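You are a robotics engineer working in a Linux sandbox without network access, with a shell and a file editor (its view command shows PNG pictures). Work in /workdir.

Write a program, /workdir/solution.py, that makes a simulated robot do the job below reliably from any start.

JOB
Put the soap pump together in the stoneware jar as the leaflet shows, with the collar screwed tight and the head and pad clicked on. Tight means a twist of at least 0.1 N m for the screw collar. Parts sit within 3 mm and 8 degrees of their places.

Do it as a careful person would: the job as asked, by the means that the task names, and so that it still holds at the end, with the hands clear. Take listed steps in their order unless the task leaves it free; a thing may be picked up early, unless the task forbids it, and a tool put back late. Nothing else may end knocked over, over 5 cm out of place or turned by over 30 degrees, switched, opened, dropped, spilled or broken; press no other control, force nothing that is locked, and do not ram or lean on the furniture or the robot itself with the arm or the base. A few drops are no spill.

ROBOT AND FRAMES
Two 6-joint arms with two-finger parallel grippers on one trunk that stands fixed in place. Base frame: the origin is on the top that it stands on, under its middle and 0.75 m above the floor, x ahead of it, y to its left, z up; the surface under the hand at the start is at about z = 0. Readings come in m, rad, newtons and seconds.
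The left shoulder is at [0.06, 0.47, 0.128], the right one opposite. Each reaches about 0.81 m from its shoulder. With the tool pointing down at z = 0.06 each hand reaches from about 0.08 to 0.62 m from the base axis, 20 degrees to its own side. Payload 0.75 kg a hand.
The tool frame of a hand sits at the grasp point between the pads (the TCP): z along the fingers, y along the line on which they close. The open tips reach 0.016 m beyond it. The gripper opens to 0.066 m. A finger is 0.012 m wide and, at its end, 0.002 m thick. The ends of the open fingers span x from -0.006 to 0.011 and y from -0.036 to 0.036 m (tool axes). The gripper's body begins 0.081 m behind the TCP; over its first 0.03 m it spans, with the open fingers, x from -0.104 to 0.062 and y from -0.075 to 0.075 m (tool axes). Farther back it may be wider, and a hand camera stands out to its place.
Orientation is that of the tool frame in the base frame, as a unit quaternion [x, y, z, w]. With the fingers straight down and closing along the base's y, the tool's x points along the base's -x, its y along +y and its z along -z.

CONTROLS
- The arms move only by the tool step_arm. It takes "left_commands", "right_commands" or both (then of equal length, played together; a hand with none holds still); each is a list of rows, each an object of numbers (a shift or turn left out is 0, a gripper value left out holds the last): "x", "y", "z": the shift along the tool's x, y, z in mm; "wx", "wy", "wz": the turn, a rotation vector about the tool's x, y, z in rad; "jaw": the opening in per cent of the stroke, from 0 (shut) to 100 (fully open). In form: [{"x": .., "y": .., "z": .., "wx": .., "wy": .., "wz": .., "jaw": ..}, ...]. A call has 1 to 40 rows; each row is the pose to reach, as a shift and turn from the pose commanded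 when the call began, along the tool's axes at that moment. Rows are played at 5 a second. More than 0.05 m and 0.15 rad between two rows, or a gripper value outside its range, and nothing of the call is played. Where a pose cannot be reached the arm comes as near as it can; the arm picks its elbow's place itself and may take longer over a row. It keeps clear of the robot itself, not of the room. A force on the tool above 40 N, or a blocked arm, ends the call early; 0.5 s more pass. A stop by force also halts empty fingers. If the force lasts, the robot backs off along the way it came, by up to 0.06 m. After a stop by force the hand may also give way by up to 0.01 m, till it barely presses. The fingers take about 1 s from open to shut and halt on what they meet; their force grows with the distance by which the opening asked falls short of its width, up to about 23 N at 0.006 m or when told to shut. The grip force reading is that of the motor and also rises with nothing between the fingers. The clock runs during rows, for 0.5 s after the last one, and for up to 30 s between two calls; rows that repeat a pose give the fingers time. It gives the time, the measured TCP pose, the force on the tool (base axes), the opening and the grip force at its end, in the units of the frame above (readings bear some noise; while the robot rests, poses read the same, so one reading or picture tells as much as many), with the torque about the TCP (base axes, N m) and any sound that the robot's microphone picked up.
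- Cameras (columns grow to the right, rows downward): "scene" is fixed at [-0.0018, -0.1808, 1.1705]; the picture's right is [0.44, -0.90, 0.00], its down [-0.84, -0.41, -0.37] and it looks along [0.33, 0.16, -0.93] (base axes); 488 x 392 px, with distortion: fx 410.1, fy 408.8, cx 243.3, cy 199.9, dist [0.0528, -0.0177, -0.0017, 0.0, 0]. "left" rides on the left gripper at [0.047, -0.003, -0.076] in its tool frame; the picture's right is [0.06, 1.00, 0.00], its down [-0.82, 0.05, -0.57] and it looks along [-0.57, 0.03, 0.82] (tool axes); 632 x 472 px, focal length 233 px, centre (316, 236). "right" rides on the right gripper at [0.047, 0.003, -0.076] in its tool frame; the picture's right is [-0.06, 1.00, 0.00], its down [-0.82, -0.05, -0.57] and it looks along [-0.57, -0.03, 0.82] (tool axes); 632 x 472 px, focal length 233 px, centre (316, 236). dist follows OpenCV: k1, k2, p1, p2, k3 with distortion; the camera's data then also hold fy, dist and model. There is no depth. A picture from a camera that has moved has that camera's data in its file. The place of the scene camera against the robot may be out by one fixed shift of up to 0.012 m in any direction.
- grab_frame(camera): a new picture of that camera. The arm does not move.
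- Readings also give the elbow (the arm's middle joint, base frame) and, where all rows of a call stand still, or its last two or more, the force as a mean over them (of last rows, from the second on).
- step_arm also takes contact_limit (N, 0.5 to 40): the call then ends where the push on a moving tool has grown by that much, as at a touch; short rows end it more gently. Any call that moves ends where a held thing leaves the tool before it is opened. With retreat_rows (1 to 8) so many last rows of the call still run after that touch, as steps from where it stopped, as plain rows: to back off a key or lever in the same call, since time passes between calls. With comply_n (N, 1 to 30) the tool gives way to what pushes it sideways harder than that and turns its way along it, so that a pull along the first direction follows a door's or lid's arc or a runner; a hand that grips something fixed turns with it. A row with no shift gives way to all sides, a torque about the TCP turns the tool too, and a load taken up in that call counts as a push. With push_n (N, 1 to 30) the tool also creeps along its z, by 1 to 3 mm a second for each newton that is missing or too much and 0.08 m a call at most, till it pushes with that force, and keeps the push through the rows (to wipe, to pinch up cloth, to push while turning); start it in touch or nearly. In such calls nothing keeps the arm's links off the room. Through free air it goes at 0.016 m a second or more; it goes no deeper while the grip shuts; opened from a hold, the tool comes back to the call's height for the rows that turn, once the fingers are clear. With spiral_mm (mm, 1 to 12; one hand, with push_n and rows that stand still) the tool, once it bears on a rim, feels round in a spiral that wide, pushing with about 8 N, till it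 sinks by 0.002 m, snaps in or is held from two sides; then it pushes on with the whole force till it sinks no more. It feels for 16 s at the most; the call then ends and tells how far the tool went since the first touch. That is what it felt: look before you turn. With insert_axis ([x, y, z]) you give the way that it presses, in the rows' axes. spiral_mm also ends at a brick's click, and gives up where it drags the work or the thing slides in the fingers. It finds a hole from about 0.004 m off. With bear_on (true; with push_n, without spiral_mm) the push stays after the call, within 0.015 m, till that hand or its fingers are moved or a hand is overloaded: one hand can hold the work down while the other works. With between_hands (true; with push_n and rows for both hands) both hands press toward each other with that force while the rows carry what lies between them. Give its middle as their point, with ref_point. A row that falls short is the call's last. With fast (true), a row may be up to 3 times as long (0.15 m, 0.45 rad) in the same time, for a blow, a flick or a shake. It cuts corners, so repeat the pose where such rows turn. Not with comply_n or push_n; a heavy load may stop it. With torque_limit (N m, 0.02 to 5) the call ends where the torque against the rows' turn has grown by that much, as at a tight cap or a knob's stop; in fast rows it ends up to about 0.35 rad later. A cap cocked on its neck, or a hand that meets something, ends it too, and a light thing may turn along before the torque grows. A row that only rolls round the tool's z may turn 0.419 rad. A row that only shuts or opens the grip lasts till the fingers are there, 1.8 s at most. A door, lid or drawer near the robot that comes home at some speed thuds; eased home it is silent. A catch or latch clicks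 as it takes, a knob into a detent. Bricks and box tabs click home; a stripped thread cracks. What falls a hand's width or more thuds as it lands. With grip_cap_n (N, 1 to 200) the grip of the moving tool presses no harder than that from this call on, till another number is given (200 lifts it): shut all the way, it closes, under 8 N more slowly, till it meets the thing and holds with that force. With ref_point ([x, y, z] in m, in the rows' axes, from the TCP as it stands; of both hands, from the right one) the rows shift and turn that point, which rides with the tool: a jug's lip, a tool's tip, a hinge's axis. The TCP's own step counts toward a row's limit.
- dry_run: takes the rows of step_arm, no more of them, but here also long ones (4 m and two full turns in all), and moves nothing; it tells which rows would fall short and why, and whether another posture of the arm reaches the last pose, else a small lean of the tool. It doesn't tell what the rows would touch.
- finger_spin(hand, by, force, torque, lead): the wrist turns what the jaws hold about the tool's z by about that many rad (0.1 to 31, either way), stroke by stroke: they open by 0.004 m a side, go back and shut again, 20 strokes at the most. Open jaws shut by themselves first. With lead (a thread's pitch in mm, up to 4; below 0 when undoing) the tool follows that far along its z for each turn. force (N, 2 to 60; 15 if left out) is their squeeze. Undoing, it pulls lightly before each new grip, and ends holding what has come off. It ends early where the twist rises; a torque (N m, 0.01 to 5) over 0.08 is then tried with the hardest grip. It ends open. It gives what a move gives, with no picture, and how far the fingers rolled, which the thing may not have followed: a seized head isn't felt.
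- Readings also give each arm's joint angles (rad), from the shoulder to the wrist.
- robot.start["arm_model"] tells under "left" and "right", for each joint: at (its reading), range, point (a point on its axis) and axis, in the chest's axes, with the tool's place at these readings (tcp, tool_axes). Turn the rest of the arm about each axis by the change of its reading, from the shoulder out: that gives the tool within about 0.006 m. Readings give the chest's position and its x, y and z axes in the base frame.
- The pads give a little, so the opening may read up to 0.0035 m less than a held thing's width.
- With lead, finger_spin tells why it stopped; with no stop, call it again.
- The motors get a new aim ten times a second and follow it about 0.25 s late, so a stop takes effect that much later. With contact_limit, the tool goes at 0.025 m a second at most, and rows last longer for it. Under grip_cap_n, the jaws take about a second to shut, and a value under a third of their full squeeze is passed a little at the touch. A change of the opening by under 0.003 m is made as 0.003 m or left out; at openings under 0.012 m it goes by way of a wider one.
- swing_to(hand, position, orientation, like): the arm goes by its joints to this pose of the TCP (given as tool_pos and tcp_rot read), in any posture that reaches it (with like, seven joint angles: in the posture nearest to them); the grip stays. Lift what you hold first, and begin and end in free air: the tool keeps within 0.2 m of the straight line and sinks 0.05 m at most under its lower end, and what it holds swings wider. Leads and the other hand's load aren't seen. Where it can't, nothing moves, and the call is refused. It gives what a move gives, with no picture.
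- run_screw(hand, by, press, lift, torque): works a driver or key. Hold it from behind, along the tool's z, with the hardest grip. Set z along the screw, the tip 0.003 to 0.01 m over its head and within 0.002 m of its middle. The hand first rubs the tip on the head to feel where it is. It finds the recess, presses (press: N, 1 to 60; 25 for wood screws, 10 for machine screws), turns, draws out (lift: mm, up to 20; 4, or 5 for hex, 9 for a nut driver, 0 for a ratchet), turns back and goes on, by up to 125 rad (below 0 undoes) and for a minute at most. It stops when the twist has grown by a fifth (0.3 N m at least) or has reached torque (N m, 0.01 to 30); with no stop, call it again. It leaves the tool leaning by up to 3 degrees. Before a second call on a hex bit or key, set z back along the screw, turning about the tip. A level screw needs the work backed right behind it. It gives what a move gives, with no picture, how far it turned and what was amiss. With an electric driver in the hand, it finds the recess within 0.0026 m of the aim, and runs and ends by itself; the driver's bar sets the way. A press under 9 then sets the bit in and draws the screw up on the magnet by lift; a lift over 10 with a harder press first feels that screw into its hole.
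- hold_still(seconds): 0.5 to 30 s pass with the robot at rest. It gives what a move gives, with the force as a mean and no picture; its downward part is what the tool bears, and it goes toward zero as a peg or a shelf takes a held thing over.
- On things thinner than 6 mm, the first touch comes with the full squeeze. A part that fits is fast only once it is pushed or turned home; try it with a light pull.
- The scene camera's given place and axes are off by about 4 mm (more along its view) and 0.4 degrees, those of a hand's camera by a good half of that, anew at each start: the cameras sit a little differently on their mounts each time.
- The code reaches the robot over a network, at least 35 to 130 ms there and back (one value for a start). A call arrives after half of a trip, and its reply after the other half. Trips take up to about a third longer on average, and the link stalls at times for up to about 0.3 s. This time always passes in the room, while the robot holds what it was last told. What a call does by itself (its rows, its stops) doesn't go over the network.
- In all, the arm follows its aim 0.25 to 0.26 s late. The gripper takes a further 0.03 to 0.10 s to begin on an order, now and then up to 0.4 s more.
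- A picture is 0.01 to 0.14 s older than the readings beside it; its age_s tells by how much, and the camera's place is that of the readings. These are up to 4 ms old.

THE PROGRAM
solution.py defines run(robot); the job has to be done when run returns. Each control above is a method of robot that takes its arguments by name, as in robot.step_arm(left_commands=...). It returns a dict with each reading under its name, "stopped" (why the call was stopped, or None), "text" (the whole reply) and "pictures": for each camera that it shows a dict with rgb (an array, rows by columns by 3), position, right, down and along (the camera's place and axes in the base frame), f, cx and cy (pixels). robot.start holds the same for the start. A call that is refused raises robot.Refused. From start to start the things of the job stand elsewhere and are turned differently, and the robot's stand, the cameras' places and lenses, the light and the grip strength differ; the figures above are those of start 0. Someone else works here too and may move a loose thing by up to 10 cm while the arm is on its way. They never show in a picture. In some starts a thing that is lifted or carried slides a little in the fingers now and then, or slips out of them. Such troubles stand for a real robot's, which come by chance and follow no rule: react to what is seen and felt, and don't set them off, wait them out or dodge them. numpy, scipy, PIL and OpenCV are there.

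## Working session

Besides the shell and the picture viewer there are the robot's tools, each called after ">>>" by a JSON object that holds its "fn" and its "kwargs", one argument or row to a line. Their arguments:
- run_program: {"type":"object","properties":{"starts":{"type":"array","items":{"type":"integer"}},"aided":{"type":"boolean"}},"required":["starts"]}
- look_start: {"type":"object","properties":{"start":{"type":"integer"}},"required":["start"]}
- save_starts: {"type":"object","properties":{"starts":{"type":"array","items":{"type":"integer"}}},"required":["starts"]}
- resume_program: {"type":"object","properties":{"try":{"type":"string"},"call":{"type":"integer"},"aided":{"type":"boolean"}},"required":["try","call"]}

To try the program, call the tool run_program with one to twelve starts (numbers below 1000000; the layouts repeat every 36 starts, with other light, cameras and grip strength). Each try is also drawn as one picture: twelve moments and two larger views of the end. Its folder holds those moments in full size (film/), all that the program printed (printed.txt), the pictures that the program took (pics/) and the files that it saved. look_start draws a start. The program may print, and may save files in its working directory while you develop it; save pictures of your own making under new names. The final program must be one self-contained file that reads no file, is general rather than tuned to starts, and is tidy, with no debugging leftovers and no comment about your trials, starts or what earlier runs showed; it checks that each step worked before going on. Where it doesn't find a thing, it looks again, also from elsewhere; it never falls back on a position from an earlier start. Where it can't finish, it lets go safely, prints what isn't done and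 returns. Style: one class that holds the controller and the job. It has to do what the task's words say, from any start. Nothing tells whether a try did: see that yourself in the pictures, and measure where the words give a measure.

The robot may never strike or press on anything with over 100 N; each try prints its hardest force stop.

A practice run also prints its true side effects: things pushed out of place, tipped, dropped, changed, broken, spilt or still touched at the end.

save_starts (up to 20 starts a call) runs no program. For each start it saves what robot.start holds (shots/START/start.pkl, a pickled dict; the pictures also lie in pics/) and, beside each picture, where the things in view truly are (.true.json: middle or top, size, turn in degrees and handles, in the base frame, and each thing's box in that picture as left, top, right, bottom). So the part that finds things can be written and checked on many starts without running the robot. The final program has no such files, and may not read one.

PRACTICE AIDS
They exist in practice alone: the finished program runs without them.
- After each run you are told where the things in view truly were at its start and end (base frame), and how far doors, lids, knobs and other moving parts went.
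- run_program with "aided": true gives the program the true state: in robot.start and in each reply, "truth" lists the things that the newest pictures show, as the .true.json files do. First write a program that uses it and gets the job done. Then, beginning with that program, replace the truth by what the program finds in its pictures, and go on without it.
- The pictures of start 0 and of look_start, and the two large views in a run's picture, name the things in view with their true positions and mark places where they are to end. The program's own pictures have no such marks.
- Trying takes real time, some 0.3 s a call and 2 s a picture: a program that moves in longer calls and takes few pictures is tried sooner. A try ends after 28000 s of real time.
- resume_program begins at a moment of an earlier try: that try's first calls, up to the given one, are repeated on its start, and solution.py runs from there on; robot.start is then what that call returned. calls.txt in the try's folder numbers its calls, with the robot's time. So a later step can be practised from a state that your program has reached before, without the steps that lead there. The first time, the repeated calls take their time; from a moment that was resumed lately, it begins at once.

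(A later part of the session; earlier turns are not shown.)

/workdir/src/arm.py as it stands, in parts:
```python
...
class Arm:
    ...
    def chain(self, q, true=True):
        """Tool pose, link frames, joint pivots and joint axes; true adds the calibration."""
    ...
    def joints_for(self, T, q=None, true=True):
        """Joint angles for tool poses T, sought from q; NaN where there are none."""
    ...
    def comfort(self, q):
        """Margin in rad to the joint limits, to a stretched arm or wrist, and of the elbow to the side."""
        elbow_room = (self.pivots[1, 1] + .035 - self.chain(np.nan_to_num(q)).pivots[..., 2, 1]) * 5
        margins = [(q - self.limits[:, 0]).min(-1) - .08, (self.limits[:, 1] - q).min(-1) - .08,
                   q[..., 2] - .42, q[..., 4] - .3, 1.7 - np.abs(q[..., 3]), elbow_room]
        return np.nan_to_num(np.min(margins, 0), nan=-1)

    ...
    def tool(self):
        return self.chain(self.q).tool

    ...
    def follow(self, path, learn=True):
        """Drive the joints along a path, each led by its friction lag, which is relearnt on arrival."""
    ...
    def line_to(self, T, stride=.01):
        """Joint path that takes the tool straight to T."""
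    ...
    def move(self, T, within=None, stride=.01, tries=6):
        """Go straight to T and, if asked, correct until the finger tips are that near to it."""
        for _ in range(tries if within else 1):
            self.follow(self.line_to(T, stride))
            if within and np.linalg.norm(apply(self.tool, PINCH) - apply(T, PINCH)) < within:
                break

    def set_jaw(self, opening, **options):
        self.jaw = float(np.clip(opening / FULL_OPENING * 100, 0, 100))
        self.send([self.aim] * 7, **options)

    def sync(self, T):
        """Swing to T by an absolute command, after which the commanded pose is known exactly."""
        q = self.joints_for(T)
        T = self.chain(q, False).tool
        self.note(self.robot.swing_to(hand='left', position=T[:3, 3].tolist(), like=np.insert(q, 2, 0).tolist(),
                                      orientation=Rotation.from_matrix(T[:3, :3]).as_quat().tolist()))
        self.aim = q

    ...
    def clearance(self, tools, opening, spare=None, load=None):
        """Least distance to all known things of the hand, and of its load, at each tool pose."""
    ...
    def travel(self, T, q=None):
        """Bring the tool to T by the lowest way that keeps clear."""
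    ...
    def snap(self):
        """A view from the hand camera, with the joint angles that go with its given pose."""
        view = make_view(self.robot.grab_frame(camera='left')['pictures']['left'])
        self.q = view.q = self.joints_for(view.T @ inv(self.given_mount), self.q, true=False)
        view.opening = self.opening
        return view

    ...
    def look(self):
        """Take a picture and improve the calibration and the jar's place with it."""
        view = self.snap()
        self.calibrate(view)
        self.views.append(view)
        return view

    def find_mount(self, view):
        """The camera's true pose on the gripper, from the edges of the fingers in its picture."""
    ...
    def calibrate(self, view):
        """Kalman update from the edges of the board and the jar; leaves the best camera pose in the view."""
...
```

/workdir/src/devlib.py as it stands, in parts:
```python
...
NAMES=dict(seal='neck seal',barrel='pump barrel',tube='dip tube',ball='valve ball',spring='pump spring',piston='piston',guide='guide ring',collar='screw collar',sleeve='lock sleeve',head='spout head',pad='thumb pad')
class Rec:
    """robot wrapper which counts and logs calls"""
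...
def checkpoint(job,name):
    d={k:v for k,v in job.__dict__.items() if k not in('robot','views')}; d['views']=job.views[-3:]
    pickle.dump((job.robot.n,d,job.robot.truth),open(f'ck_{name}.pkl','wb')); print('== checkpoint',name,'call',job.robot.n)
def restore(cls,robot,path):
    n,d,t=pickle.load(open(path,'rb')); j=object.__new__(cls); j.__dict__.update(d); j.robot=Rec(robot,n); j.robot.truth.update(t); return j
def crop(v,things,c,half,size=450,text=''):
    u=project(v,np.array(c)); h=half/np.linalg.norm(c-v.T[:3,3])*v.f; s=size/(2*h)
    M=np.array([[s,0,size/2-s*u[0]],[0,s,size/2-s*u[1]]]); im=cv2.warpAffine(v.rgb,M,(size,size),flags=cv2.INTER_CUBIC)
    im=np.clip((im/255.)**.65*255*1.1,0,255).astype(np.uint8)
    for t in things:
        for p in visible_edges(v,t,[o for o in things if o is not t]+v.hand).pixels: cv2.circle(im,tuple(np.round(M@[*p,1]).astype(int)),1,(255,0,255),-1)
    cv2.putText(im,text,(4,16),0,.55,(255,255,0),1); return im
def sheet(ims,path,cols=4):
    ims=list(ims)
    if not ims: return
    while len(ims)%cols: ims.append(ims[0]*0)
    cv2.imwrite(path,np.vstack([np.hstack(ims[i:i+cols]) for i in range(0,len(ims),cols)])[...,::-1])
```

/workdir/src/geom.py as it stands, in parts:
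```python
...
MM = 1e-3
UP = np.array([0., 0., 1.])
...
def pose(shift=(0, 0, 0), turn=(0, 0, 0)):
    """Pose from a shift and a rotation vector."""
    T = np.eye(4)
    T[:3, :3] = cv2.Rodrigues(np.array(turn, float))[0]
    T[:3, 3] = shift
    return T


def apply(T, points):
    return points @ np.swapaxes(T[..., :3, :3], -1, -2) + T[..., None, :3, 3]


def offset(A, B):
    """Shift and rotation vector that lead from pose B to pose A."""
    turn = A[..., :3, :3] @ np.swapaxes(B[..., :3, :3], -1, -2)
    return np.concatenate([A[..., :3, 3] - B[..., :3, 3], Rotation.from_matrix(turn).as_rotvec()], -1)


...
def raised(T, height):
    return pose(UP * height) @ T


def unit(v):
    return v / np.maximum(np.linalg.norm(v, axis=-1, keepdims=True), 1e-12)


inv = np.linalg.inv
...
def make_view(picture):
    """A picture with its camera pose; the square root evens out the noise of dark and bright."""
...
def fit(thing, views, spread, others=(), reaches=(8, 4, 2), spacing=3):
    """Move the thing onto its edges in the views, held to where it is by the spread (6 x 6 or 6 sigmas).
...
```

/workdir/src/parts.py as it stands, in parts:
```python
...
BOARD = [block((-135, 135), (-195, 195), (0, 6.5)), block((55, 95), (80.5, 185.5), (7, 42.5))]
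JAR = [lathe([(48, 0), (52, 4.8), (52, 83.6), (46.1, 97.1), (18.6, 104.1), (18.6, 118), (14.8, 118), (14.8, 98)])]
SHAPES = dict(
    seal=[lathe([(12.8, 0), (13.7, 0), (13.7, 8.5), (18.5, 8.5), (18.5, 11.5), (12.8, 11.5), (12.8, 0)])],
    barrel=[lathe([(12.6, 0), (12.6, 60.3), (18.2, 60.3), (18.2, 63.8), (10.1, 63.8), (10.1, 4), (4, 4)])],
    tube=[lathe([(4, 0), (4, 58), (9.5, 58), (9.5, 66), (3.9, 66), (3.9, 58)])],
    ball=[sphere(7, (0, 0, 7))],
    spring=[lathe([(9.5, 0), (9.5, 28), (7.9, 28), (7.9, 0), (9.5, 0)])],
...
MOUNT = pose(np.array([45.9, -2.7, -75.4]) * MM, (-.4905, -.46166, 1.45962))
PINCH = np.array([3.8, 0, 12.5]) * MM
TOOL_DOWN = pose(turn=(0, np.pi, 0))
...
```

```bash
cd /workdir
cat > src/exp.py <<'E'
from arm import *
from devlib import *
GRIP=dict(seal=(9,37),barrel=(60,36.4),tube=(61,19),ball=(7,14),spring=(21,19),piston=(52,11),guide=(14,19.6),collar=(17,44.6),sleeve=(8,22),head=(15,24),pad=(6,30))
def grasp(name,spin,lean=0,h=None):
    return pose((0,0,(GRIP[name][0] if h is None else h)*MM),(0,0,spin))@TOOL_DOWN@pose(turn=(0,lean,0))@pose(-PINCH)
class Exp(Arm):
    def begin(s):
        r=s.robot; s.ims=[]; T=r.truth
        b=np.r_[np.array(T['neck seal']['centre'][:2])+[.095,-.155],0]
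        s.board=Record(shape=BOARD,T=pose(b)); s.jar=Record(shape=JAR,T=pose(b+[.02,0,.007]))
        v=make_view(r.start['pictures']['left']); s.given_mount=inv(s.chain(s.q,False).tool)@v.T; v.opening=s.opening; v.q=s.q
        s.mount=s.find_mount(v); s.calibrate(v); s.views.append(v)
        for n,t in NAMES.items():
            if t in T and n not in('head',):
                c=T[t]; s.parts[n]=Record(name=n,shape=SHAPES[n],T=pose([*c['centre'][:2],c['centre'][2]-c['size'][2]/2]))
                if n=='sleeve':
                    a=np.radians(c['yaw'])-np.pi/2; s.parts[n].T=s.parts[n].T@pose(turn=(0,0,a))@pose((-.0055,0,0))
        s.sync(pose(b+[-.03,.06,.25],(0,0,-.7))@TOOL_DOWN); 
        for o in (.033,0.0):
            s.set_jaw(o); v=s.snap(); print('mount',offset(s.find_mount(v),MOUNT)*1e3,s.opening)
        print('mount0',offset(s.mount,MOUNT)*1e3); s.set_jaw(.066)
        for d,yaw,tl in (((.02,-.1,.2),-1.6,(0,0)),((-.05,0,.16),0,(.3,0)),((.05,.1,.2),-2.4,(0,-.3)),((-.06,.13,.18),.6,(-.3,-.2))):
            s.travel(pose(b+d,(*tl,0))@pose(turn=(0,0,yaw))@TOOL_DOWN); v=s.look(); print('cal %.2f %.0f'%(v.support,v.surprise))
        for p in s.parts.values():
            T0=p.T; fit(p,s.views,[.002,.002,.0005,.01,.01,.1],[s.jar,s.board]); print(p.name,offset(p.T,T0)*1e3,'%.2f'%p.score)
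    def choose(s,name,lean=0,h=None):
        p=s.parts[name]; spins=np.arange(0,360,10)*np.pi/180
        if name=='sleeve': spins=np.array([0,np.pi])
        Ts=np.array([p.T@grasp(name,a,lean,h) for a in spins]); q=s.joints_for(Ts); c=s.comfort(q); room=s.clearance(Ts,GRIP[name][1]*MM+.014,spare=p)
        val=np.where(c>0,np.minimum(room,.004)*1000-abs(np.nan_to_num(q[:,5]))*.3,-99); i=val.argmax(); print('choose',name,np.degrees(spins[i]),c[i],room[i]); return spins[i]
    def hover(s,name,lean=0,h=None):
        p=s.parts[name]; a=s.choose(name,lean,h); G=lambda: p.T@grasp(name,a,lean,h)
        s.jaw=min(100,(GRIP[name][1]+14)/.66); s.travel(raised(G(),.03)); v=s.look(); T0=p.T
        fit(p,[v]+s.views[:5],[.002,.002,.0005,.01,.01,.1],[s.jar,s.board]); print(name,'refit',offset(p.T,T0)*1e3,'%.2f cal %.2f %.0f'%(p.score,v.support,v.surprise))
        s.ims.append(crop(v,[p],apply(p.T,UP*GRIP[name][0]*MM)[0],.04,text=name+' hover')); return G()
    def rd(s,tag=''):
        r=s.reading; print('  ',tag,'gap %.1f grip %.1f'%(r['left_finger_gap']*1e3,r['left_grasp_force']),'F',np.array(r['left_contact_force']),'tip',apply(s.tool,PINCH)[0]*1e3)
    def pick(s,name,lean=0,h=None):
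        p=s.parts[name]; G=s.hover(name,lean,h)
        s.move(raised(G,.012)); s.move(G,within=.0012); print('  at grasp',offset(s.tool,G)*1e3); s.set_jaw(0); s.rd('shut')
        s.held=p; p.grip=inv(G)@p.T; s.move(raised(G,.075 if name in('barrel','tube') else .04)); s.rd('lifted'); s.inhand()
    def inhand(s,text='held'):
        p=s.held; v=s.look(); p.T=v.tool@p.grip; g=p.grip
        sp=np.kron(np.eye(2),v.tool[:3,:3]); T0=p.T
        fit(p,[v],sp@np.diag(np.square([.002,.001,.002,.02,.05,.05]))@sp.T); p.grip=inv(v.tool)@p.T
        print('  in hand',offset(p.grip,g)*1e3,'%.2f n=%d'%(p.score,p.seen),'cal %.2f %.0f'%(v.support,v.surprise)); s.ims.append(crop(v,[p,s.jar],apply(v.tool,PINCH+[0,0,.01])[0],.04,text=p.name+' '+text)); return v
    def right(s,p,z,up=UP):
        z=unit(np.array(z,float)); y=unit(np.cross(z,up)); R=np.c_[np.cross(y,z),y,z]
        s.robot.swing_to(hand='right',position=list(map(float,p)),orientation=Rotation.from_matrix(R).as_quat().tolist())
    def rpic(s,c,half,text=''):
        v=make_view(s.robot.grab_frame(camera='right')['pictures']['right']); s.ims.append(crop(v,[],c,half,text=text)); return v
    def done(s):
        sheet(s.ims,'sheet.png'); s.ims=[]; pickle.dump((s.robot.log,s.views),open('log.pkl','wb'))
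E
cat > solution.py <<'E'
import sys; sys.path.insert(0,'/workdir/src')
from exp import *
def run(robot):
    s=Exp(Rec(robot))
    try:
        s.begin(); checkpoint(s,'begin')
        G=s.hover('barrel',h=63.8+3)
        for d in (1.5,3,5,8,12,16,21,27):
            s.move(raised(G,-d*MM),within=.0008); s.set_jaw(0); s.rd('depth %.1f'%((s.parts['barrel'].T[2,3]+.0638-apply(s.tool,np.array([.0038,0,.0155]))[0,2])*1e3)); s.set_jaw(.05)
        s.move(raised(G,.03))
        s.right((.27,-.09,.17),(.3,.93,-.05))
        for n in ('seal','barrel','tube'):
            s.pick(n); back=s.tool; home=s.parts[n].T.copy()
            T=pose((.28,-.015,.235),(0,0,-1.2))@pose(turn=(0,-.5,0))@TOOL_DOWN
            s.travel(T); s.rpic(apply(s.tool@s.held.grip,UP*(.005 if n=='seal' else .03))[0],.055,n); 
            s.travel(back); s.inhand('back')
            drop=dict(seal=.035,barrel=.07,tube=.07)[n]
            T=back.copy(); T[2,3]-=drop
            s.move(raised(T,.038 if n!='seal' else .01),within=.0006); s.move(T); s.rd('put back'); s.set_jaw(.05); s.held=None; s.move(back)
    finally: s.done()
E
```

```text
(no output)
```

>>> {"fn": "run_program", "kwargs": {
  "starts": [0],
  "aided": true
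}}

```text
start 0: the program crashed; ended at 123 s after 56 calls; force stops 0; side effects: none; picture: runs/010_start0/film.png
truly, at the start (base frame, m): neck seal middle [0.265, 0.325, 0.013], turned -90.0 degrees; pump barrel middle [0.435, 0.33, 0.039], turned -90.0 degrees; dip tube middle [0.435, 0.27, 0.04], turned -90.0 degrees; valve ball middle [0.305, 0.206, 0.014], turned 45.0 degrees; pump spring middle [0.486, 0.224, 0.021], turned 169.0 degrees; piston middle [0.265, 0.005, 0.038], turned -90.0 degrees; guide ring middle [0.286, 0.131, 0.017], turned -117.0 degrees; lock sleeve middle [0.23, 0.135, 0.014], turned -88.0 degrees; screw collar middle [0.21, -0.033, 0.017], turned -24.0 degrees; spout head middle [0.504, -0.007, 0.013], turned 45.0 degrees; thumb pad middle [0.34, 0.325, 0.013], turned -90.0 degrees; bottle cap middle [0.3, -0.33, 0.081], turned -85.0 degrees; white spray button middle [0.399, 0.446, 0.109], slid to -0.0 (shut 0.0, open 0.005); spray hood middle [0.399, 0.446, 0.106], turned -25.0 degrees; bottle cap middle [0.39, -0.335, 0.081], turned -95.0 degrees; blue spray button middle [0.461, 0.436, 0.124], slid to -0.0 (shut 0.0, open 0.005)
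truly, at the end (base frame, m): neck seal middle [0.264, 0.325, 0.013], turned -94.0 degrees; pump barrel middle [0.434, 0.33, 0.039], turned -91.0 degrees; dip tube middle [0.434, 0.27, 0.04], turned -90.0 degrees; valve ball middle [0.305, 0.206, 0.014], turned 46.0 degrees; pump spring middle [0.485, 0.224, 0.021], turned 169.0 degrees; piston middle [0.265, 0.005, 0.038], turned -90.0 degrees; guide ring middle [0.286, 0.13, 0.017], turned -116.0 degrees; lock sleeve middle [0.229, 0.134, 0.014], turned -88.0 degrees; screw collar middle [0.21, -0.033, 0.017], turned -24.0 degrees; spout head middle [0.504, -0.007, 0.013], turned 43.0 degrees; thumb pad middle [0.34, 0.325, 0.013], turned -90.0 degrees; parts board middle [0.359, 0.17, 0.022], turned -90.0 degrees; jar lid middle [0.29, -0.2, 0.029], turned 0.0 degrees; spray top middle [0.399, 0.446, 0.053], turned -25.0 degrees; slim spray bottle middle [0.399, 0.446, 0.045], turned -25.0 degrees; white spray button middle [0.399, 0.446, 0.109], slid to -0.0 (shut 0.0, open 0.005)
truly, parts that move: white spray button slides from 0 (shut) to 5 (open) mm: -0 at the start, -0 to -0 on the way, -0 at the end; blue spray button slides from 0 (shut) to 5 (open) mm: -0 at the start, -0 to -0 on the way, -0 at the end
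 0.1 -0.  -0.  -0.  -0. ] 0.60
spring [ 0.5 -0.  -0.  -4.3 -1.7 -0. ] 0.70
piston [ 0.1 -0.6  0.1  4.2 -0.1  0. ] 0.72
guide [-0.2  0.1 -0.1  6.9  6.  -0.1] 0.68
collar [ 0.5 -1.2 -0.1  4.8  0.3  0.3] 0.40
sleeve [-0.9  0.   0.7 -1.9 11.7 19.6] 0.76
pad [-0.   0.5 -0.1 -5.2 -1.4 -0.3] 0.67
== checkpoint begin call 14
choose barrel 340.0 0.4051329401738546 0.019137626556330757
barrel refit [-0.1 -0.1 -0.1  0.5  0.6  0. ] 0.80 cal 0.64 1
   depth 1.6 gap 34.3 grip 22.8 F [-0.5 -1.4  2.9] tip [435.6 331.1  72. ]
   depth 2.8 gap 34.3 grip 22.9 F [0.5 0.6 3.4] tip [435.1 330.9  70.9]
   depth 5.3 gap 34.3 grip 23.5 F [-0.1  0.4  3.5] tip [435.8 330.6  68.4]
   depth 8.0 gap 34.3 grip 22.8 F [1.4 0.8 4.1] tip [435.1 330.2  65.6]
   depth 11.1 gap 34.3 grip 23.4 F [-0.8  1.  -0.8] tip [435.1 329.9  62.6]
   depth 16.4 gap 32.3 grip 22.5 F [-3.4  2.   0.2] tip [435.3 330.2  57.3]
   depth 21.4 gap 31.0 grip 22.6 F [0.2 0.4 4.6] tip [434.7 330.   52.3]
   depth 27.6 gap 29.0 grip 23.4 F [ 1.1 -1.4  4.9] tip [434.9 330.1  46.1]
choose seal 320.0 0.28147567792590505 0.0066689782608288185
seal refit [-0.2 -0.2 -0.   4.9 11.6  7.2] 0.76 cal 0.60 2
  at grasp [ 0.3 -0.6 -0.  -3.9 -4.  -2. ]
   shut gap 29.0 grip 23.8 F [ 0.4 -0.9  4.1] tip [265.  325.3  15.7]
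   [56 step_arm] stopped in row 6 (left hand): the held thing left the tool; the commanded pose is now the measured one ['stopped in row 6 (left hand): the held thing left the tool; the commanded pose is now the measured one']
Traceback (most recent call last):
  File "solution.py", line 13, in run
    s.pick(n); back=s.tool; home=s.parts[n].T.copy()
    ~~~~~~^^^
  File "/workdir/src/exp.py", line 41, in pick
    s.held=p; p.grip=inv(G)@p.T; s.move(raised(G,.075 if name in('barrel','tube') else .04)); s.rd('lifted'); s.inhand()
                                 ~~~~~~^^^^^^^^^^^^^^^^^^^^^^^^^^^^^^^^^^^^^^^^^^^^^^^^^^^^^
  File "/workdir/src/arm.py", line 134, in move
    self.follow(self.line_to(T, stride))
    ~~~~~~~~~~~^^^^^^^^^^^^^^^^^^^^^^^^^
  File "/workdir/src/arm.py", line 107, in follow
    raise Failure('the arm was stopped: %s' % self.reading['stopped'])
arm.Failure: the arm was stopped: stopped in row 6 (left hand): the held thing left the tool; the commanded pose is now the measured one
```

```bash
cd /workdir; head -20 runs/010_start0/printed.txt; tail -5 runs/010_start0/calls.txt | cut -c1-300; ls runs/010_start0 runs/010_start0/film
```

```text
mount [ 2.5 -0.9  1.  -3.3  0.3  0.3] 0.033
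mount [ 4.2 -0.5 -2.2  3.9  1.3  7.4] 0.0
mount0 [ 2.7 -1.   1.3 -3.5 -1.  -0.1]
cal 0.73 1
cal 0.66 2
cal 0.73 2
cal 0.66 2
seal [ 0.   0.7  0.3  6.2 -1.6 -0. ] 0.80
barrel [ 0.4  0.7  0.  -0.2 -0.8  0. ] 0.84
tube [ 0.5  0.3 -0.1 -1.1 -1.5 -0.1] 0.77
ball [-0.2  0.1 -0.  -0.  -0.  -0. ] 0.60
spring [ 0.5 -0.  -0.  -4.3 -1.7 -0. ] 0.70
piston [ 0.1 -0.6  0.1  4.2 -0.1  0. ] 0.72
guide [-0.2  0.1 -0.1  6.9  6.  -0.1] 0.68
collar [ 0.5 -1.2 -0.1  4.8  0.3  0.3] 0.40
sleeve [-0.9  0.   0.7 -1.9 11.7 19.6] 0.76
pad [-0.   0.5 -0.1 -5.2 -1.4 -0.3] 0.67
== checkpoint begin call 14
choose barrel 340.0 0.4051329401738546 0.019137626556330757
barrel refit [-0.1 -0.1 -0.1  0.5  0.6  0. ] 0.80 cal 0.64 1
52 115.1 s grab_frame
53 116.6 s step_arm
54 118.0 s step_arm
55 120.5 s step_arm
56 122.8 s step_arm
runs/010_start0:
calls.txt
ck_begin.pkl
film
film.png
log.pkl
pics
printed.txt
sheet.png
solution.py

runs/010_start0/film:
00_0s.png
01_12s.png
02_25s.png
03_32s.png
04_45s.png
05_58s.png
06_69s.png
07_81s.png
08_94s.png
09_100s.png
10_115s.png
11_123s.png
```

View /workdir/runs/010_start0/sheet.png

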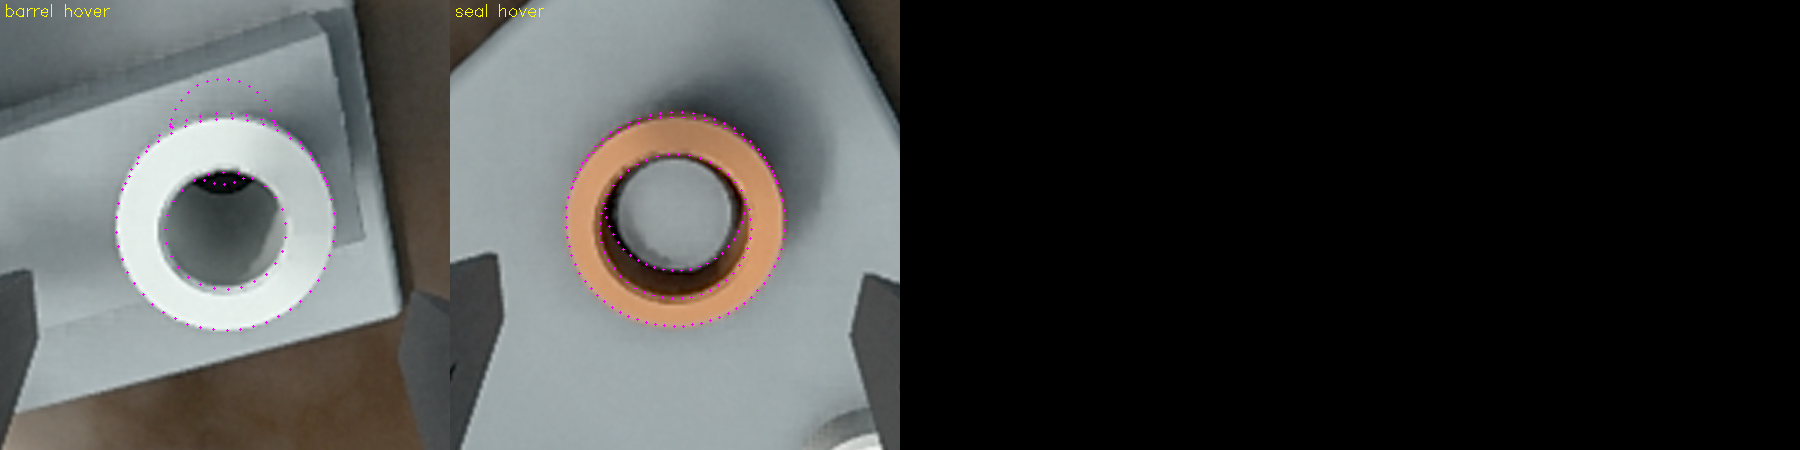

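```bash
cd /workdir
sed -i 's/def pick(s,name,lean=0,h=None):/def pick(s,name,lean=0,h=None,cap=200):/; s/s.set_jaw(0); s.rd(.shut.)/s.set_jaw(0,grip_cap_n=cap); s.rd("shut")/' src/exp.py
cat > solution.py <<'E'
import sys; sys.path.insert(0,'/workdir/src')
from exp import *
def run(robot):
    s=restore(Exp,robot,'/workdir/runs/010_start0/ck_begin.pkl')
    try:
        G=s.hover('seal'); s.move(raised(G,.012)); s.move(G,within=.0008); p=s.parts['seal']
        for cap in (2,4,8,23):
            s.set_jaw(0,grip_cap_n=cap); s.rd('cap %d'%cap); s.set_jaw(0); s.rd('  later')
            if cap in(4,23): v=s.look(); s.ims.append(crop(v,[p],p.T[:3,3]+UP*.01,.03,text='cap %d'%cap))
            s.set_jaw(.05)
        s.move(raised(G,.04))
        s.right((.27,-.09,.17),(.3,.93,-.05))
        for n in ('seal','barrel','tube'):
            s.pick(n,cap=4 if n=='seal' else 200); back=s.tool; home=s.parts[n].T.copy()
            T=pose((.28,-.015,.235),(0,0,-1.2))@pose(turn=(0,-.5,0))@TOOL_DOWN
            s.travel(T); s.rpic(apply(s.tool@s.held.grip,UP*(.005 if n=='seal' else .03))[0],.055,n); 
            s.travel(back); s.inhand('back')
            drop=dict(seal=.035,barrel=.07,tube=.07)[n]
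            T=back.copy(); T[2,3]-=drop
            s.move(raised(T,.038 if n!='seal' else .01),within=.0006); s.move(T); s.rd('put back'); s.set_jaw(.05); s.held=None; s.move(back)
    finally: s.done()
E
```

```text
(no output)
```

>>> {"fn": "resume_program", "kwargs": {
  "try": "010_start0",
  "call": 14,
  "aided": true
}}

```text
start 0: the program crashed; ended at 99 s after 30 calls; force stops 0; side effects: none; picture: runs/011_start0/film.png
truly, at the start (base frame, m): neck seal middle [0.265, 0.325, 0.013], turned -90.0 degrees; pump barrel middle [0.435, 0.33, 0.039], turned -90.0 degrees; dip tube middle [0.435, 0.27, 0.04], turned -90.0 degrees; valve ball middle [0.305, 0.206, 0.014], turned 45.0 degrees; pump spring middle [0.486, 0.224, 0.021], turned 169.0 degrees; piston middle [0.265, 0.005, 0.038], turned -90.0 degrees; guide ring middle [0.286, 0.131, 0.017], turned -117.0 degrees; lock sleeve middle [0.23, 0.135, 0.014], turned -88.0 degrees; screw collar middle [0.21, -0.033, 0.017], turned -24.0 degrees; spout head middle [0.504, -0.007, 0.013], turned 45.0 degrees; thumb pad middle [0.34, 0.325, 0.013], turned -90.0 degrees; bottle cap middle [0.3, -0.33, 0.081], turned -85.0 degrees; white spray button middle [0.399, 0.446, 0.109], slid to -0.0 (shut 0.0, open 0.005); spray hood middle [0.399, 0.446, 0.106], turned -25.0 degrees; bottle cap middle [0.39, -0.335, 0.081], turned -95.0 degrees; blue spray button middle [0.461, 0.436, 0.124], slid to -0.0 (shut 0.0, open 0.005)
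truly, at the end (base frame, m): neck seal middle [0.265, 0.324, 0.013], turned -94.0 degrees; pump barrel middle [0.435, 0.33, 0.039], turned -90.0 degrees; dip tube middle [0.435, 0.27, 0.04], turned -90.0 degrees; valve ball middle [0.305, 0.206, 0.014], turned 45.0 degrees; pump spring middle [0.486, 0.224, 0.021], turned 169.0 degrees; piston middle [0.265, 0.005, 0.038], turned -90.0 degrees; guide ring middle [0.286, 0.131, 0.017], turned -117.0 degrees; lock sleeve middle [0.229, 0.135, 0.014], turned -88.0 degrees; screw collar middle [0.21, -0.033, 0.017], turned -24.0 degrees; spout head middle [0.504, -0.007, 0.013], turned 42.0 degrees; thumb pad middle [0.34, 0.325, 0.013], turned -90.0 degrees; parts board middle [0.36, 0.17, 0.022], turned -90.0 degrees; jar lid middle [0.29, -0.2, 0.029], turned 0.0 degrees; spray top middle [0.399, 0.446, 0.053], turned -25.0 degrees; slim spray bottle middle [0.399, 0.446, 0.045], turned -25.0 degrees; spray hood middle [0.399, 0.446, 0.106], turned -25.0 degrees
truly, parts that move: white spray button slides from 0 (shut) to 5 (open) mm: -0 at the start, -0 to -0 on the way, -0 at the end; blue spray button slides from 0 (shut) to 5 (open) mm: -0 at the start, -0 to -0 on the way, -0 at the end
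choose seal 320.0 0.28113375560480797 0.0066689782608288185
seal refit [-0.3 -0.3 -0.1  5.8 18.1 10.7] 0.76 cal 0.60 2
   cap 2 gap 30.4 grip 2.3 F [1.7 0.5 0.3] tip [265.  325.5  15.2]
     later gap 30.4 grip 2.2 F [ 2.5 -0.5  2.2] tip [265.  325.5  15.1]
   cap 4 gap 30.4 grip 3.6 F [-2.2  1.5  0.3] tip [263.5 326.6  14.9]
     later gap 30.0 grip 3.4 F [-1.5  2.7  1.2] tip [263.5 326.6  14.8]
   cap 8 gap 29.7 grip 7.0 F [-0.7  1.9  0.4] tip [263.7 326.2  14.7]
     later gap 29.7 grip 7.0 F [-0.6  1.2  0. ] tip [263.7 326.2  14.7]
   cap 23 gap 28.7 grip 22.6 F [1.6 1.6 0.6] tip [263.8 326.2  14.6]
     later gap 28.7 grip 22.3 F [0.6 1.9 0.1] tip [263.7 326.2  14.6]
choose seal 320.0 0.2896438270339746 0.006641082255503976
seal refit [-0.1 -0.  -0.   3.5 11.2  6.9] 0.65 cal 0.61 0
  at grasp [-0.3  1.   0.   4.4  1.6 -2.4]
   shut gap 30.4 grip 4.4 F [-2.4  1.4  0.9] tip [264.2 326.3  14.6]
   [44 step_arm] stopped in row 6 (left hand): the held thing left the tool; the commanded pose is now the measured one ['stopped in row 6 (left hand): the held thing left the tool; the commanded pose is now the measured one']
Traceback (most recent call last):
  File "solution.py", line 14, in run
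    s.pick(n,cap=4 if n=='seal' else 200); back=s.tool; home=s.parts[n].T.copy()
    ~~~~~~^^^^^^^^^^^^^^^^^^^^^^^^^^^^^^^
  File "/workdir/src/exp.py", line 41, in pick
    s.held=p; p.grip=inv(G)@p.T; s.move(raised(G,.075 if name in('barrel','tube') else .04)); s.rd('lifted'); s.inhand()
                                 ~~~~~~^^^^^^^^^^^^^^^^^^^^^^^^^^^^^^^^^^^^^^^^^^^^^^^^^^^^^
  File "/workdir/src/arm.py", line 134, in move
    self.follow(self.line_to(T, stride))
    ~~~~~~~~~~~^^^^^^^^^^^^^^^^^^^^^^^^^
  File "/workdir/src/arm.py", line 107, in follow
    raise Failure('the arm was stopped: %s' % self.reading['stopped'])
arm.Failure: the arm was stopped: stopped in row 6 (left hand): the held thing left the tool; the commanded pose is now the measured one
```

View /workdir/runs/011_start0/sheet.png

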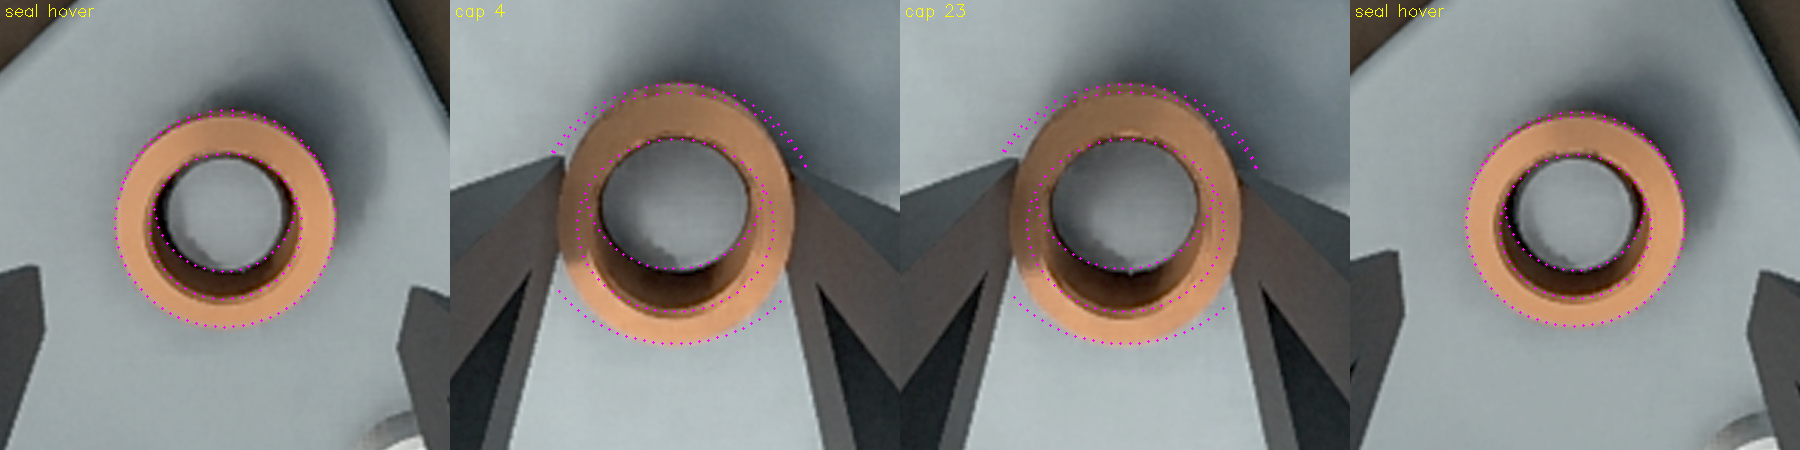

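```bash
cd /workdir
python - <<'E'
s=open('/workdir/src/exp.py').read()
s=s.replace("seal=(9,37)","seal=(10.5,6)").replace("@pose(turn=(0,lean,0))@pose(-PINCH)","@pose(turn=(0,lean,0))@pose(-PINCH+[0,.0152*(name=='seal'),0])")
s=s.replace("s.jaw=min(100,(GRIP[name][1]+14)/.66)","s.jaw=min(100,(GRIP[name][1]+(9 if name=='seal' else 14))/.66)")
open('/workdir/src/exp.py','w').write(s)
s=open('/workdir/solution.py').read()
a=s.index("        G=s.hover"); b=s.index("        s.right")
s=s[:a]+s[b:]; s=s.replace(",cap=4 if n=='seal' else 200","")
open('/workdir/solution.py','w').write(s)
E
```

```text
(no output)
```

>>> {"fn": "resume_program", "kwargs": {
  "try": "010_start0",
  "call": 14,
  "aided": true
}}

```text
start 0: the program ran to its end; ended at 162 s after 53 calls; force stops 0; side effects: none; picture: runs/012_start0/film.png
truly, at the start (base frame, m): neck seal middle [0.265, 0.325, 0.013], turned -90.0 degrees; pump barrel middle [0.435, 0.33, 0.039], turned -90.0 degrees; dip tube middle [0.435, 0.27, 0.04], turned -90.0 degrees; valve ball middle [0.305, 0.206, 0.014], turned 45.0 degrees; pump spring middle [0.486, 0.224, 0.021], turned 169.0 degrees; piston middle [0.265, 0.005, 0.038], turned -90.0 degrees; guide ring middle [0.286, 0.131, 0.017], turned -117.0 degrees; lock sleeve middle [0.23, 0.135, 0.014], turned -88.0 degrees; screw collar middle [0.21, -0.033, 0.017], turned -24.0 degrees; spout head middle [0.504, -0.007, 0.013], turned 45.0 degrees; thumb pad middle [0.34, 0.325, 0.013], turned -90.0 degrees; bottle cap middle [0.3, -0.33, 0.081], turned -85.0 degrees; white spray button middle [0.399, 0.446, 0.109], slid to -0.0 (shut 0.0, open 0.005); spray hood middle [0.399, 0.446, 0.106], turned -25.0 degrees; bottle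 cap middle [0.39, -0.335, 0.081], turned -95.0 degrees; blue spray button middle [0.461, 0.436, 0.124], slid to -0.0 (shut 0.0, open 0.005)
truly, at the end (base frame, m): neck seal middle [0.267, 0.325, 0.013], turned -86.0 degrees; pump barrel middle [0.436, 0.33, 0.039], turned -94.0 degrees; dip tube middle [0.435, 0.27, 0.04], turned -92.0 degrees; valve ball middle [0.305, 0.206, 0.014], turned 45.0 degrees; pump spring middle [0.486, 0.224, 0.021], turned 169.0 degrees; piston middle [0.265, 0.005, 0.038], turned -90.0 degrees; guide ring middle [0.286, 0.131, 0.017], turned -117.0 degrees; lock sleeve middle [0.23, 0.135, 0.014], turned -88.0 degrees; screw collar middle [0.21, -0.033, 0.017], turned -24.0 degrees; spout head middle [0.504, -0.007, 0.013], turned 45.0 degrees; thumb pad middle [0.34, 0.325, 0.013], turned -90.0 degrees; stoneware jar middle [0.38, 0.17, 0.066], turned -90.0 degrees; blue spray button middle [0.461, 0.436, 0.124], slid to -0.0 (shut 0.0, open 0.005); jar lid middle [0.29, -0.2, 0.029], turned 0.0 degrees; parts board middle [0.36, 0.17, 0.022], turned -90.0 degrees; spray top middle [0.461, 0.436, 0.061], turned 20.0 degrees
truly, parts that move: white spray button slides from 0 (shut) to 5 (open) mm: -0 at the start, -0 to -0 on the way, -0 at the end; blue spray button slides from 0 (shut) to 5 (open) mm: -0 at the start, -0 to -0 on the way, -0 at the end
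choose seal 330.0 0.26680554609545076 0.008353845735046758
seal refit [-0.2 -0.4  0.2 10.1  8.1  3.8] 0.72 cal 0.70 1
  at grasp [ 0.3 -0.1  0.5  0.4 -2.7 -0.6]
   shut gap 5.6 grip 22.8 F [-0.3 -0.6  4.6] tip [272.6 338.5  18.7]
   lifted gap 5.6 grip 22.6 F [ 0.5 -1.5 -3.6] tip [272.9 337.8  60. ]
  in hand [ -1.1  -0.1   0.9  41.8 -11.    3.2] 0.74 n=111 cal 0.68 1
  in hand [  0.    0.3   3.4 -29.2  -2.1  -2.8] 0.74 n=109 cal 0.69 0
   put back gap 5.6 grip 22.9 F [ 0.5 -0.4  1.7] tip [273.5 338.2  25.1]
choose barrel 340.0 0.40842342054734804 0.019144466015183707
barrel refit [-0.1 -0.1 -0.3 -0.5 -0.  -0. ] 0.78 cal 0.62 2
  at grasp [-0.8 -0.1  0.2 -3.7  1.3  1.1]
   shut gap 34.3 grip 22.7 F [-1.3 -0.2  3.3] tip [434.1 330.5  66.4]
   lifted gap 34.3 grip 22.9 F [ 1.6 -1.5 -3. ] tip [434.5 331.  138.2]
  in hand [ -3.7   0.5   0.1  -6.9 -41.6  -1.5] 0.63 n=130 cal 0.62 1
  in hand [-0.1  0.   0.  -0.6 -1.1 -0.1] 0.65 n=130 cal 0.61 1
   put back gap 34.0 grip 22.7 F [1.3 0.1 8.7] tip [435.1 330.4  70.3]
choose tube 320.0 0.5364291476830518 0.003952290044617543
tube refit [-0.3 -0.5  0.  -7.9 -1.  -1.8] 0.72 cal 0.59 1
  at grasp [ 0.7 -0.1  0.3  4.2  2.  -0.2]
   shut gap 18.2 grip 23.5 F [-0.3 -0.7  1.5] tip [434.8 270.4  65.1]
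   lifted gap 18.2 grip 23.0 F [ 2.1 -0.9 -1.2] tip [435.4 270.3 141.4]
  in hand [ -0.6   0.6  -3.5 -10.3 -12.2  -0.6] 0.64 n=104 cal 0.62 0
  in hand [ 0.1 -0.  -0.3  0.3 -1.8  0. ] 0.65 n=104 cal 0.61 1
   put back gap 18.2 grip 23.3 F [ 0.4 -0.6  1.6] tip [435.6 270.4  71.4]
```

View /workdir/runs/012_start0/sheet.png

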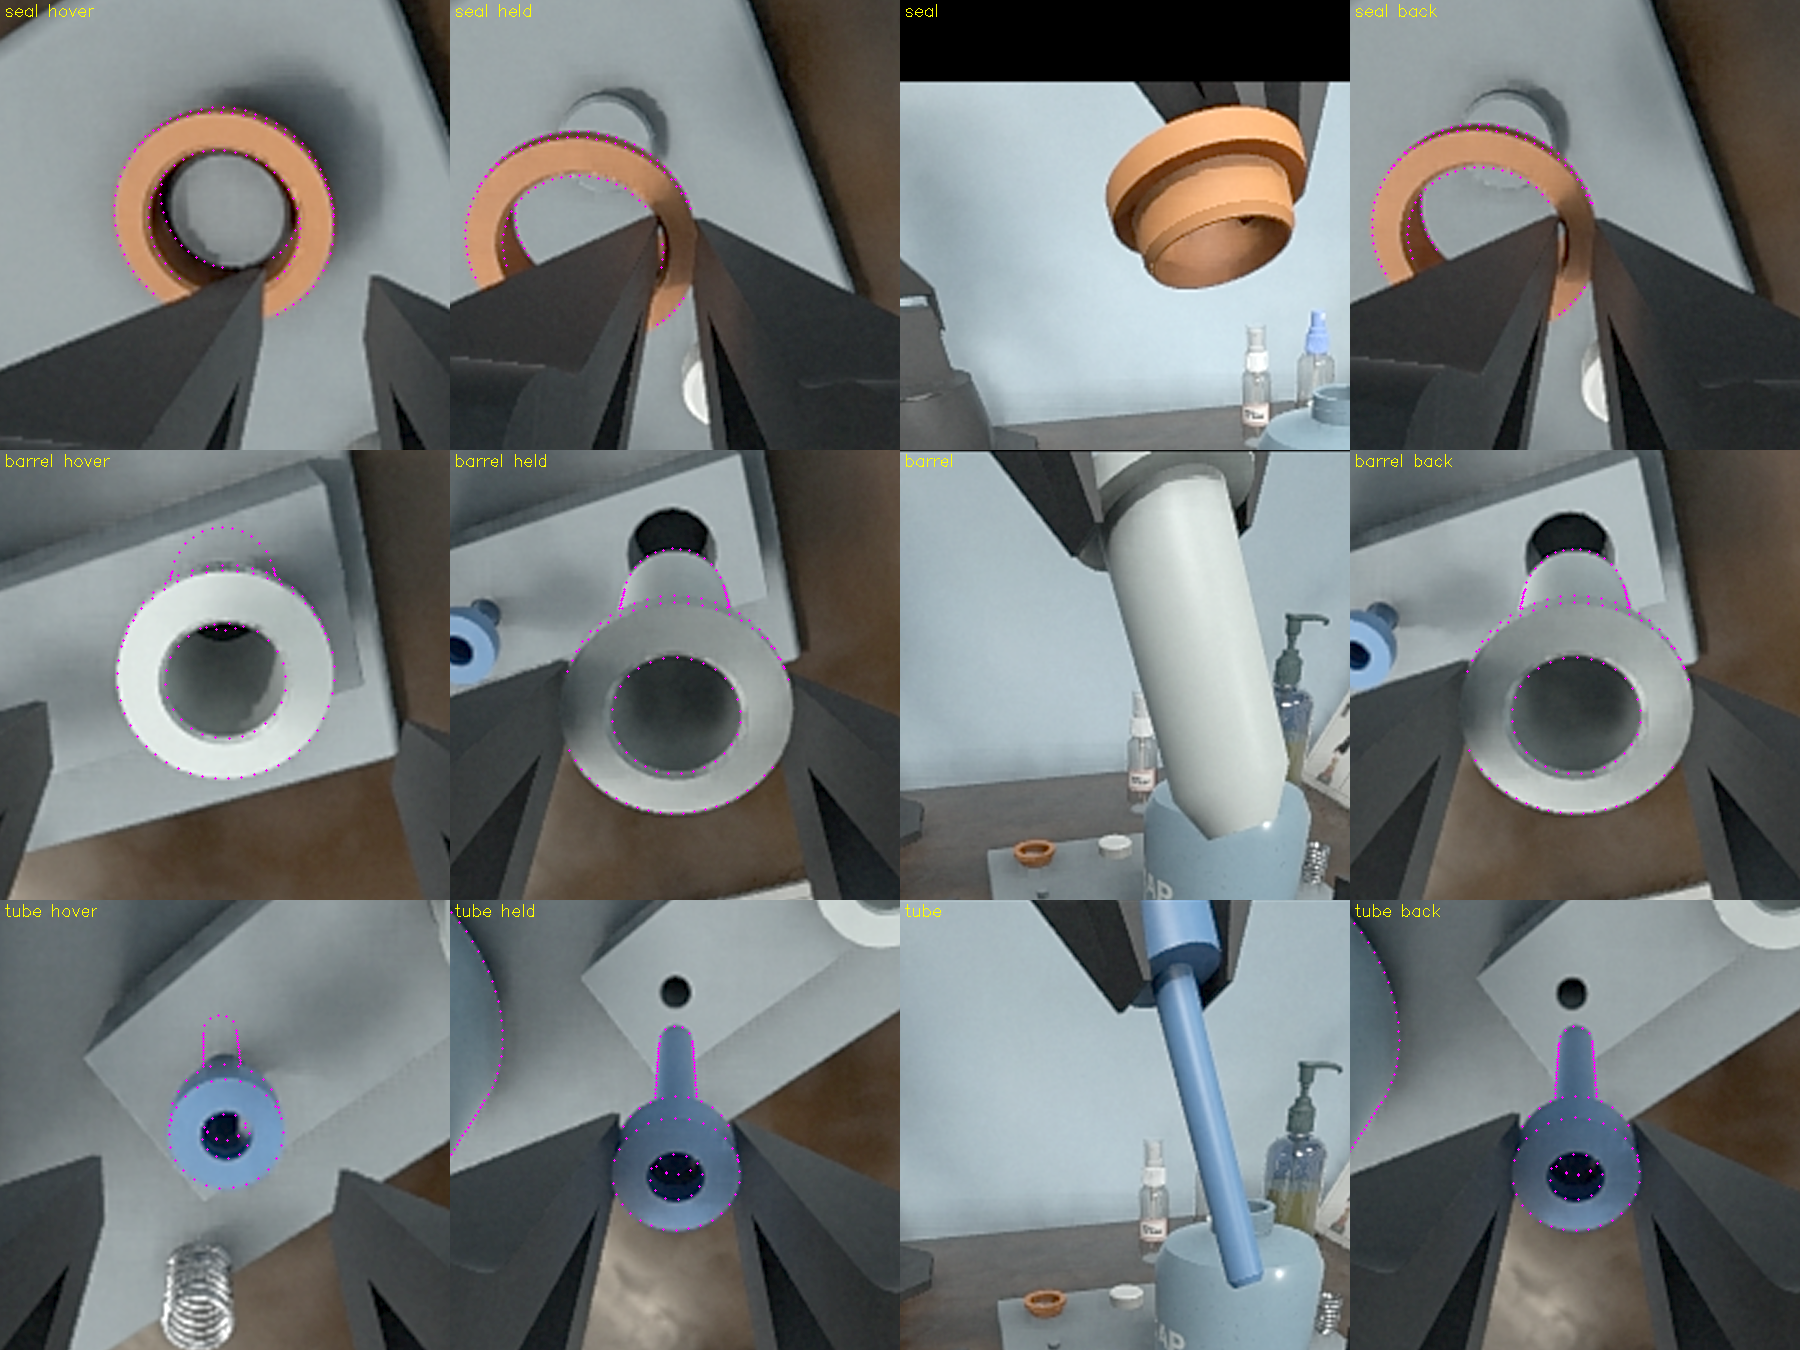

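```bash
cd /workdir
python - <<'E'
s=open('/workdir/src/exp.py').read()
s+='''
    def over(s,z,spin=None,xy=None):
        """tool pose that has the held part upright with its bottom at height z over the jar"""
        p=s.held; xy=s.jar.T[:2,3] if xy is None else xy
        if spin is None:
            sp=np.radians(np.arange(-180,180,10)); Ts=np.array([pose((*xy,z),(0,0,a))@inv(p.grip) for a in sp]); q=s.joints_for(Ts)
            s.spin=sp[np.where(s.comfort(q)>0,-abs(np.nan_to_num(q[:,5])-s.want)-abs(np.nan_to_num(q[:,3])),-99).argmax()]
        return pose((*xy,z),(0,0,s.spin))@inv(p.grip)
    want=0
    def where(s,tag=''):
        T=s.tool@s.held.grip; r=s.reading
        print('  ',tag,'part-jar',(T[:3,3]-[*s.jar.T[:2,3],0])*1e3,'axis',T[:2,2]*1e3,'gap %.1f'%(r['left_finger_gap']*1e3),'F',np.array(r['left_contact_force']),'lag',(s.q-s.aim)*1e3)
    def side(s,z,text,half=.04): s.rpic(np.r_[s.jar.T[:2,3],z]+s.roff,half,text)
    roff=np.zeros(3)
    def park(s): s.right((.25,-.25,.22),(.3,.93,-.3))
    def watch(s):
        d=unit(np.r_[s.jar.T[:2,3]-[.06,-.47],0]); s.right(np.r_[s.jar.T[:2,3],.135]-d*.085,d+[0,0,-.3])
    def show(s):
        n=s.held.name; s.right((.27,-.09,.15),(.3,.93,-.05)); s.travel(pose((.28,-.025,.225),(0,0,-1.2))@pose(turn=(0,-.6,0))@TOOL_DOWN)
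        s.rpic(apply(s.tool@s.held.grip,UP*(.025 if n=='piston' else .008))[0],.045,n); s.travel(pose((.28,.15,.22),(0,0,-1.2))@TOOL_DOWN)
    def put(s,entry,stops,watch=True):
        p=s.held; s.travel(s.over(entry+.012)); s.inhand('over'); s.move(s.over(entry+.003,1),within=.0005); s.where('aligned')
        if watch: s.watch(); s.side(entry,p.name+' aligned')
        for z in stops:
            s.follow(s.line_to(s.over(z,1),.003),learn=False); s.where('to %.0f'%(z*1e3))
        s.inhand('down')
        if watch: s.side(entry,p.name+' down')
        p.T=s.tool@p.grip; s.set_jaw(s.opening+(.006 if p.name=='seal' else .012)); s.held=None; s.move(raised(s.tool,.03))
        if watch: s.side(entry,p.name+' let go'); s.park()
    def check(s,n,z):
        p=s.parts[n]; v=s.look(); p.T=pose((*s.jar.T[:2,3],z)); fit(p,[v],[.001,.001,.004,.05,.05,.1],[s.jar]); print('  placed',n,(p.T[:3,3]-[*s.jar.T[:2,3],0])*1e3,p.T[:2,2]*1e3,'%.2f'%p.score,s.robot.truth[NAMES[n]])
        s.ims.append(crop(v,[p,s.jar],np.r_[s.jar.T[:2,3],.13],.035,text=n+' placed'))
'''
open('/workdir/src/exp.py','w').write(s)
E
cat > solution.py <<'E'
import sys; sys.path.insert(0,'/workdir/src')
from exp import *
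def run(robot):
    s=restore(Exp,robot,'/workdir/runs/010_start0/ck_begin.pkl')
    try:
        s.pick('seal'); s.put(.125,[.123,.120,.117,.114,.110]); s.check('seal',.117); checkpoint(s,'seal')
        s.pick('barrel'); s.put(.129,[.12,.10,.085,.075,.070]); s.check('barrel',.068); checkpoint(s,'barrel')
    finally: s.done()
E
```

```text
(no output)
```

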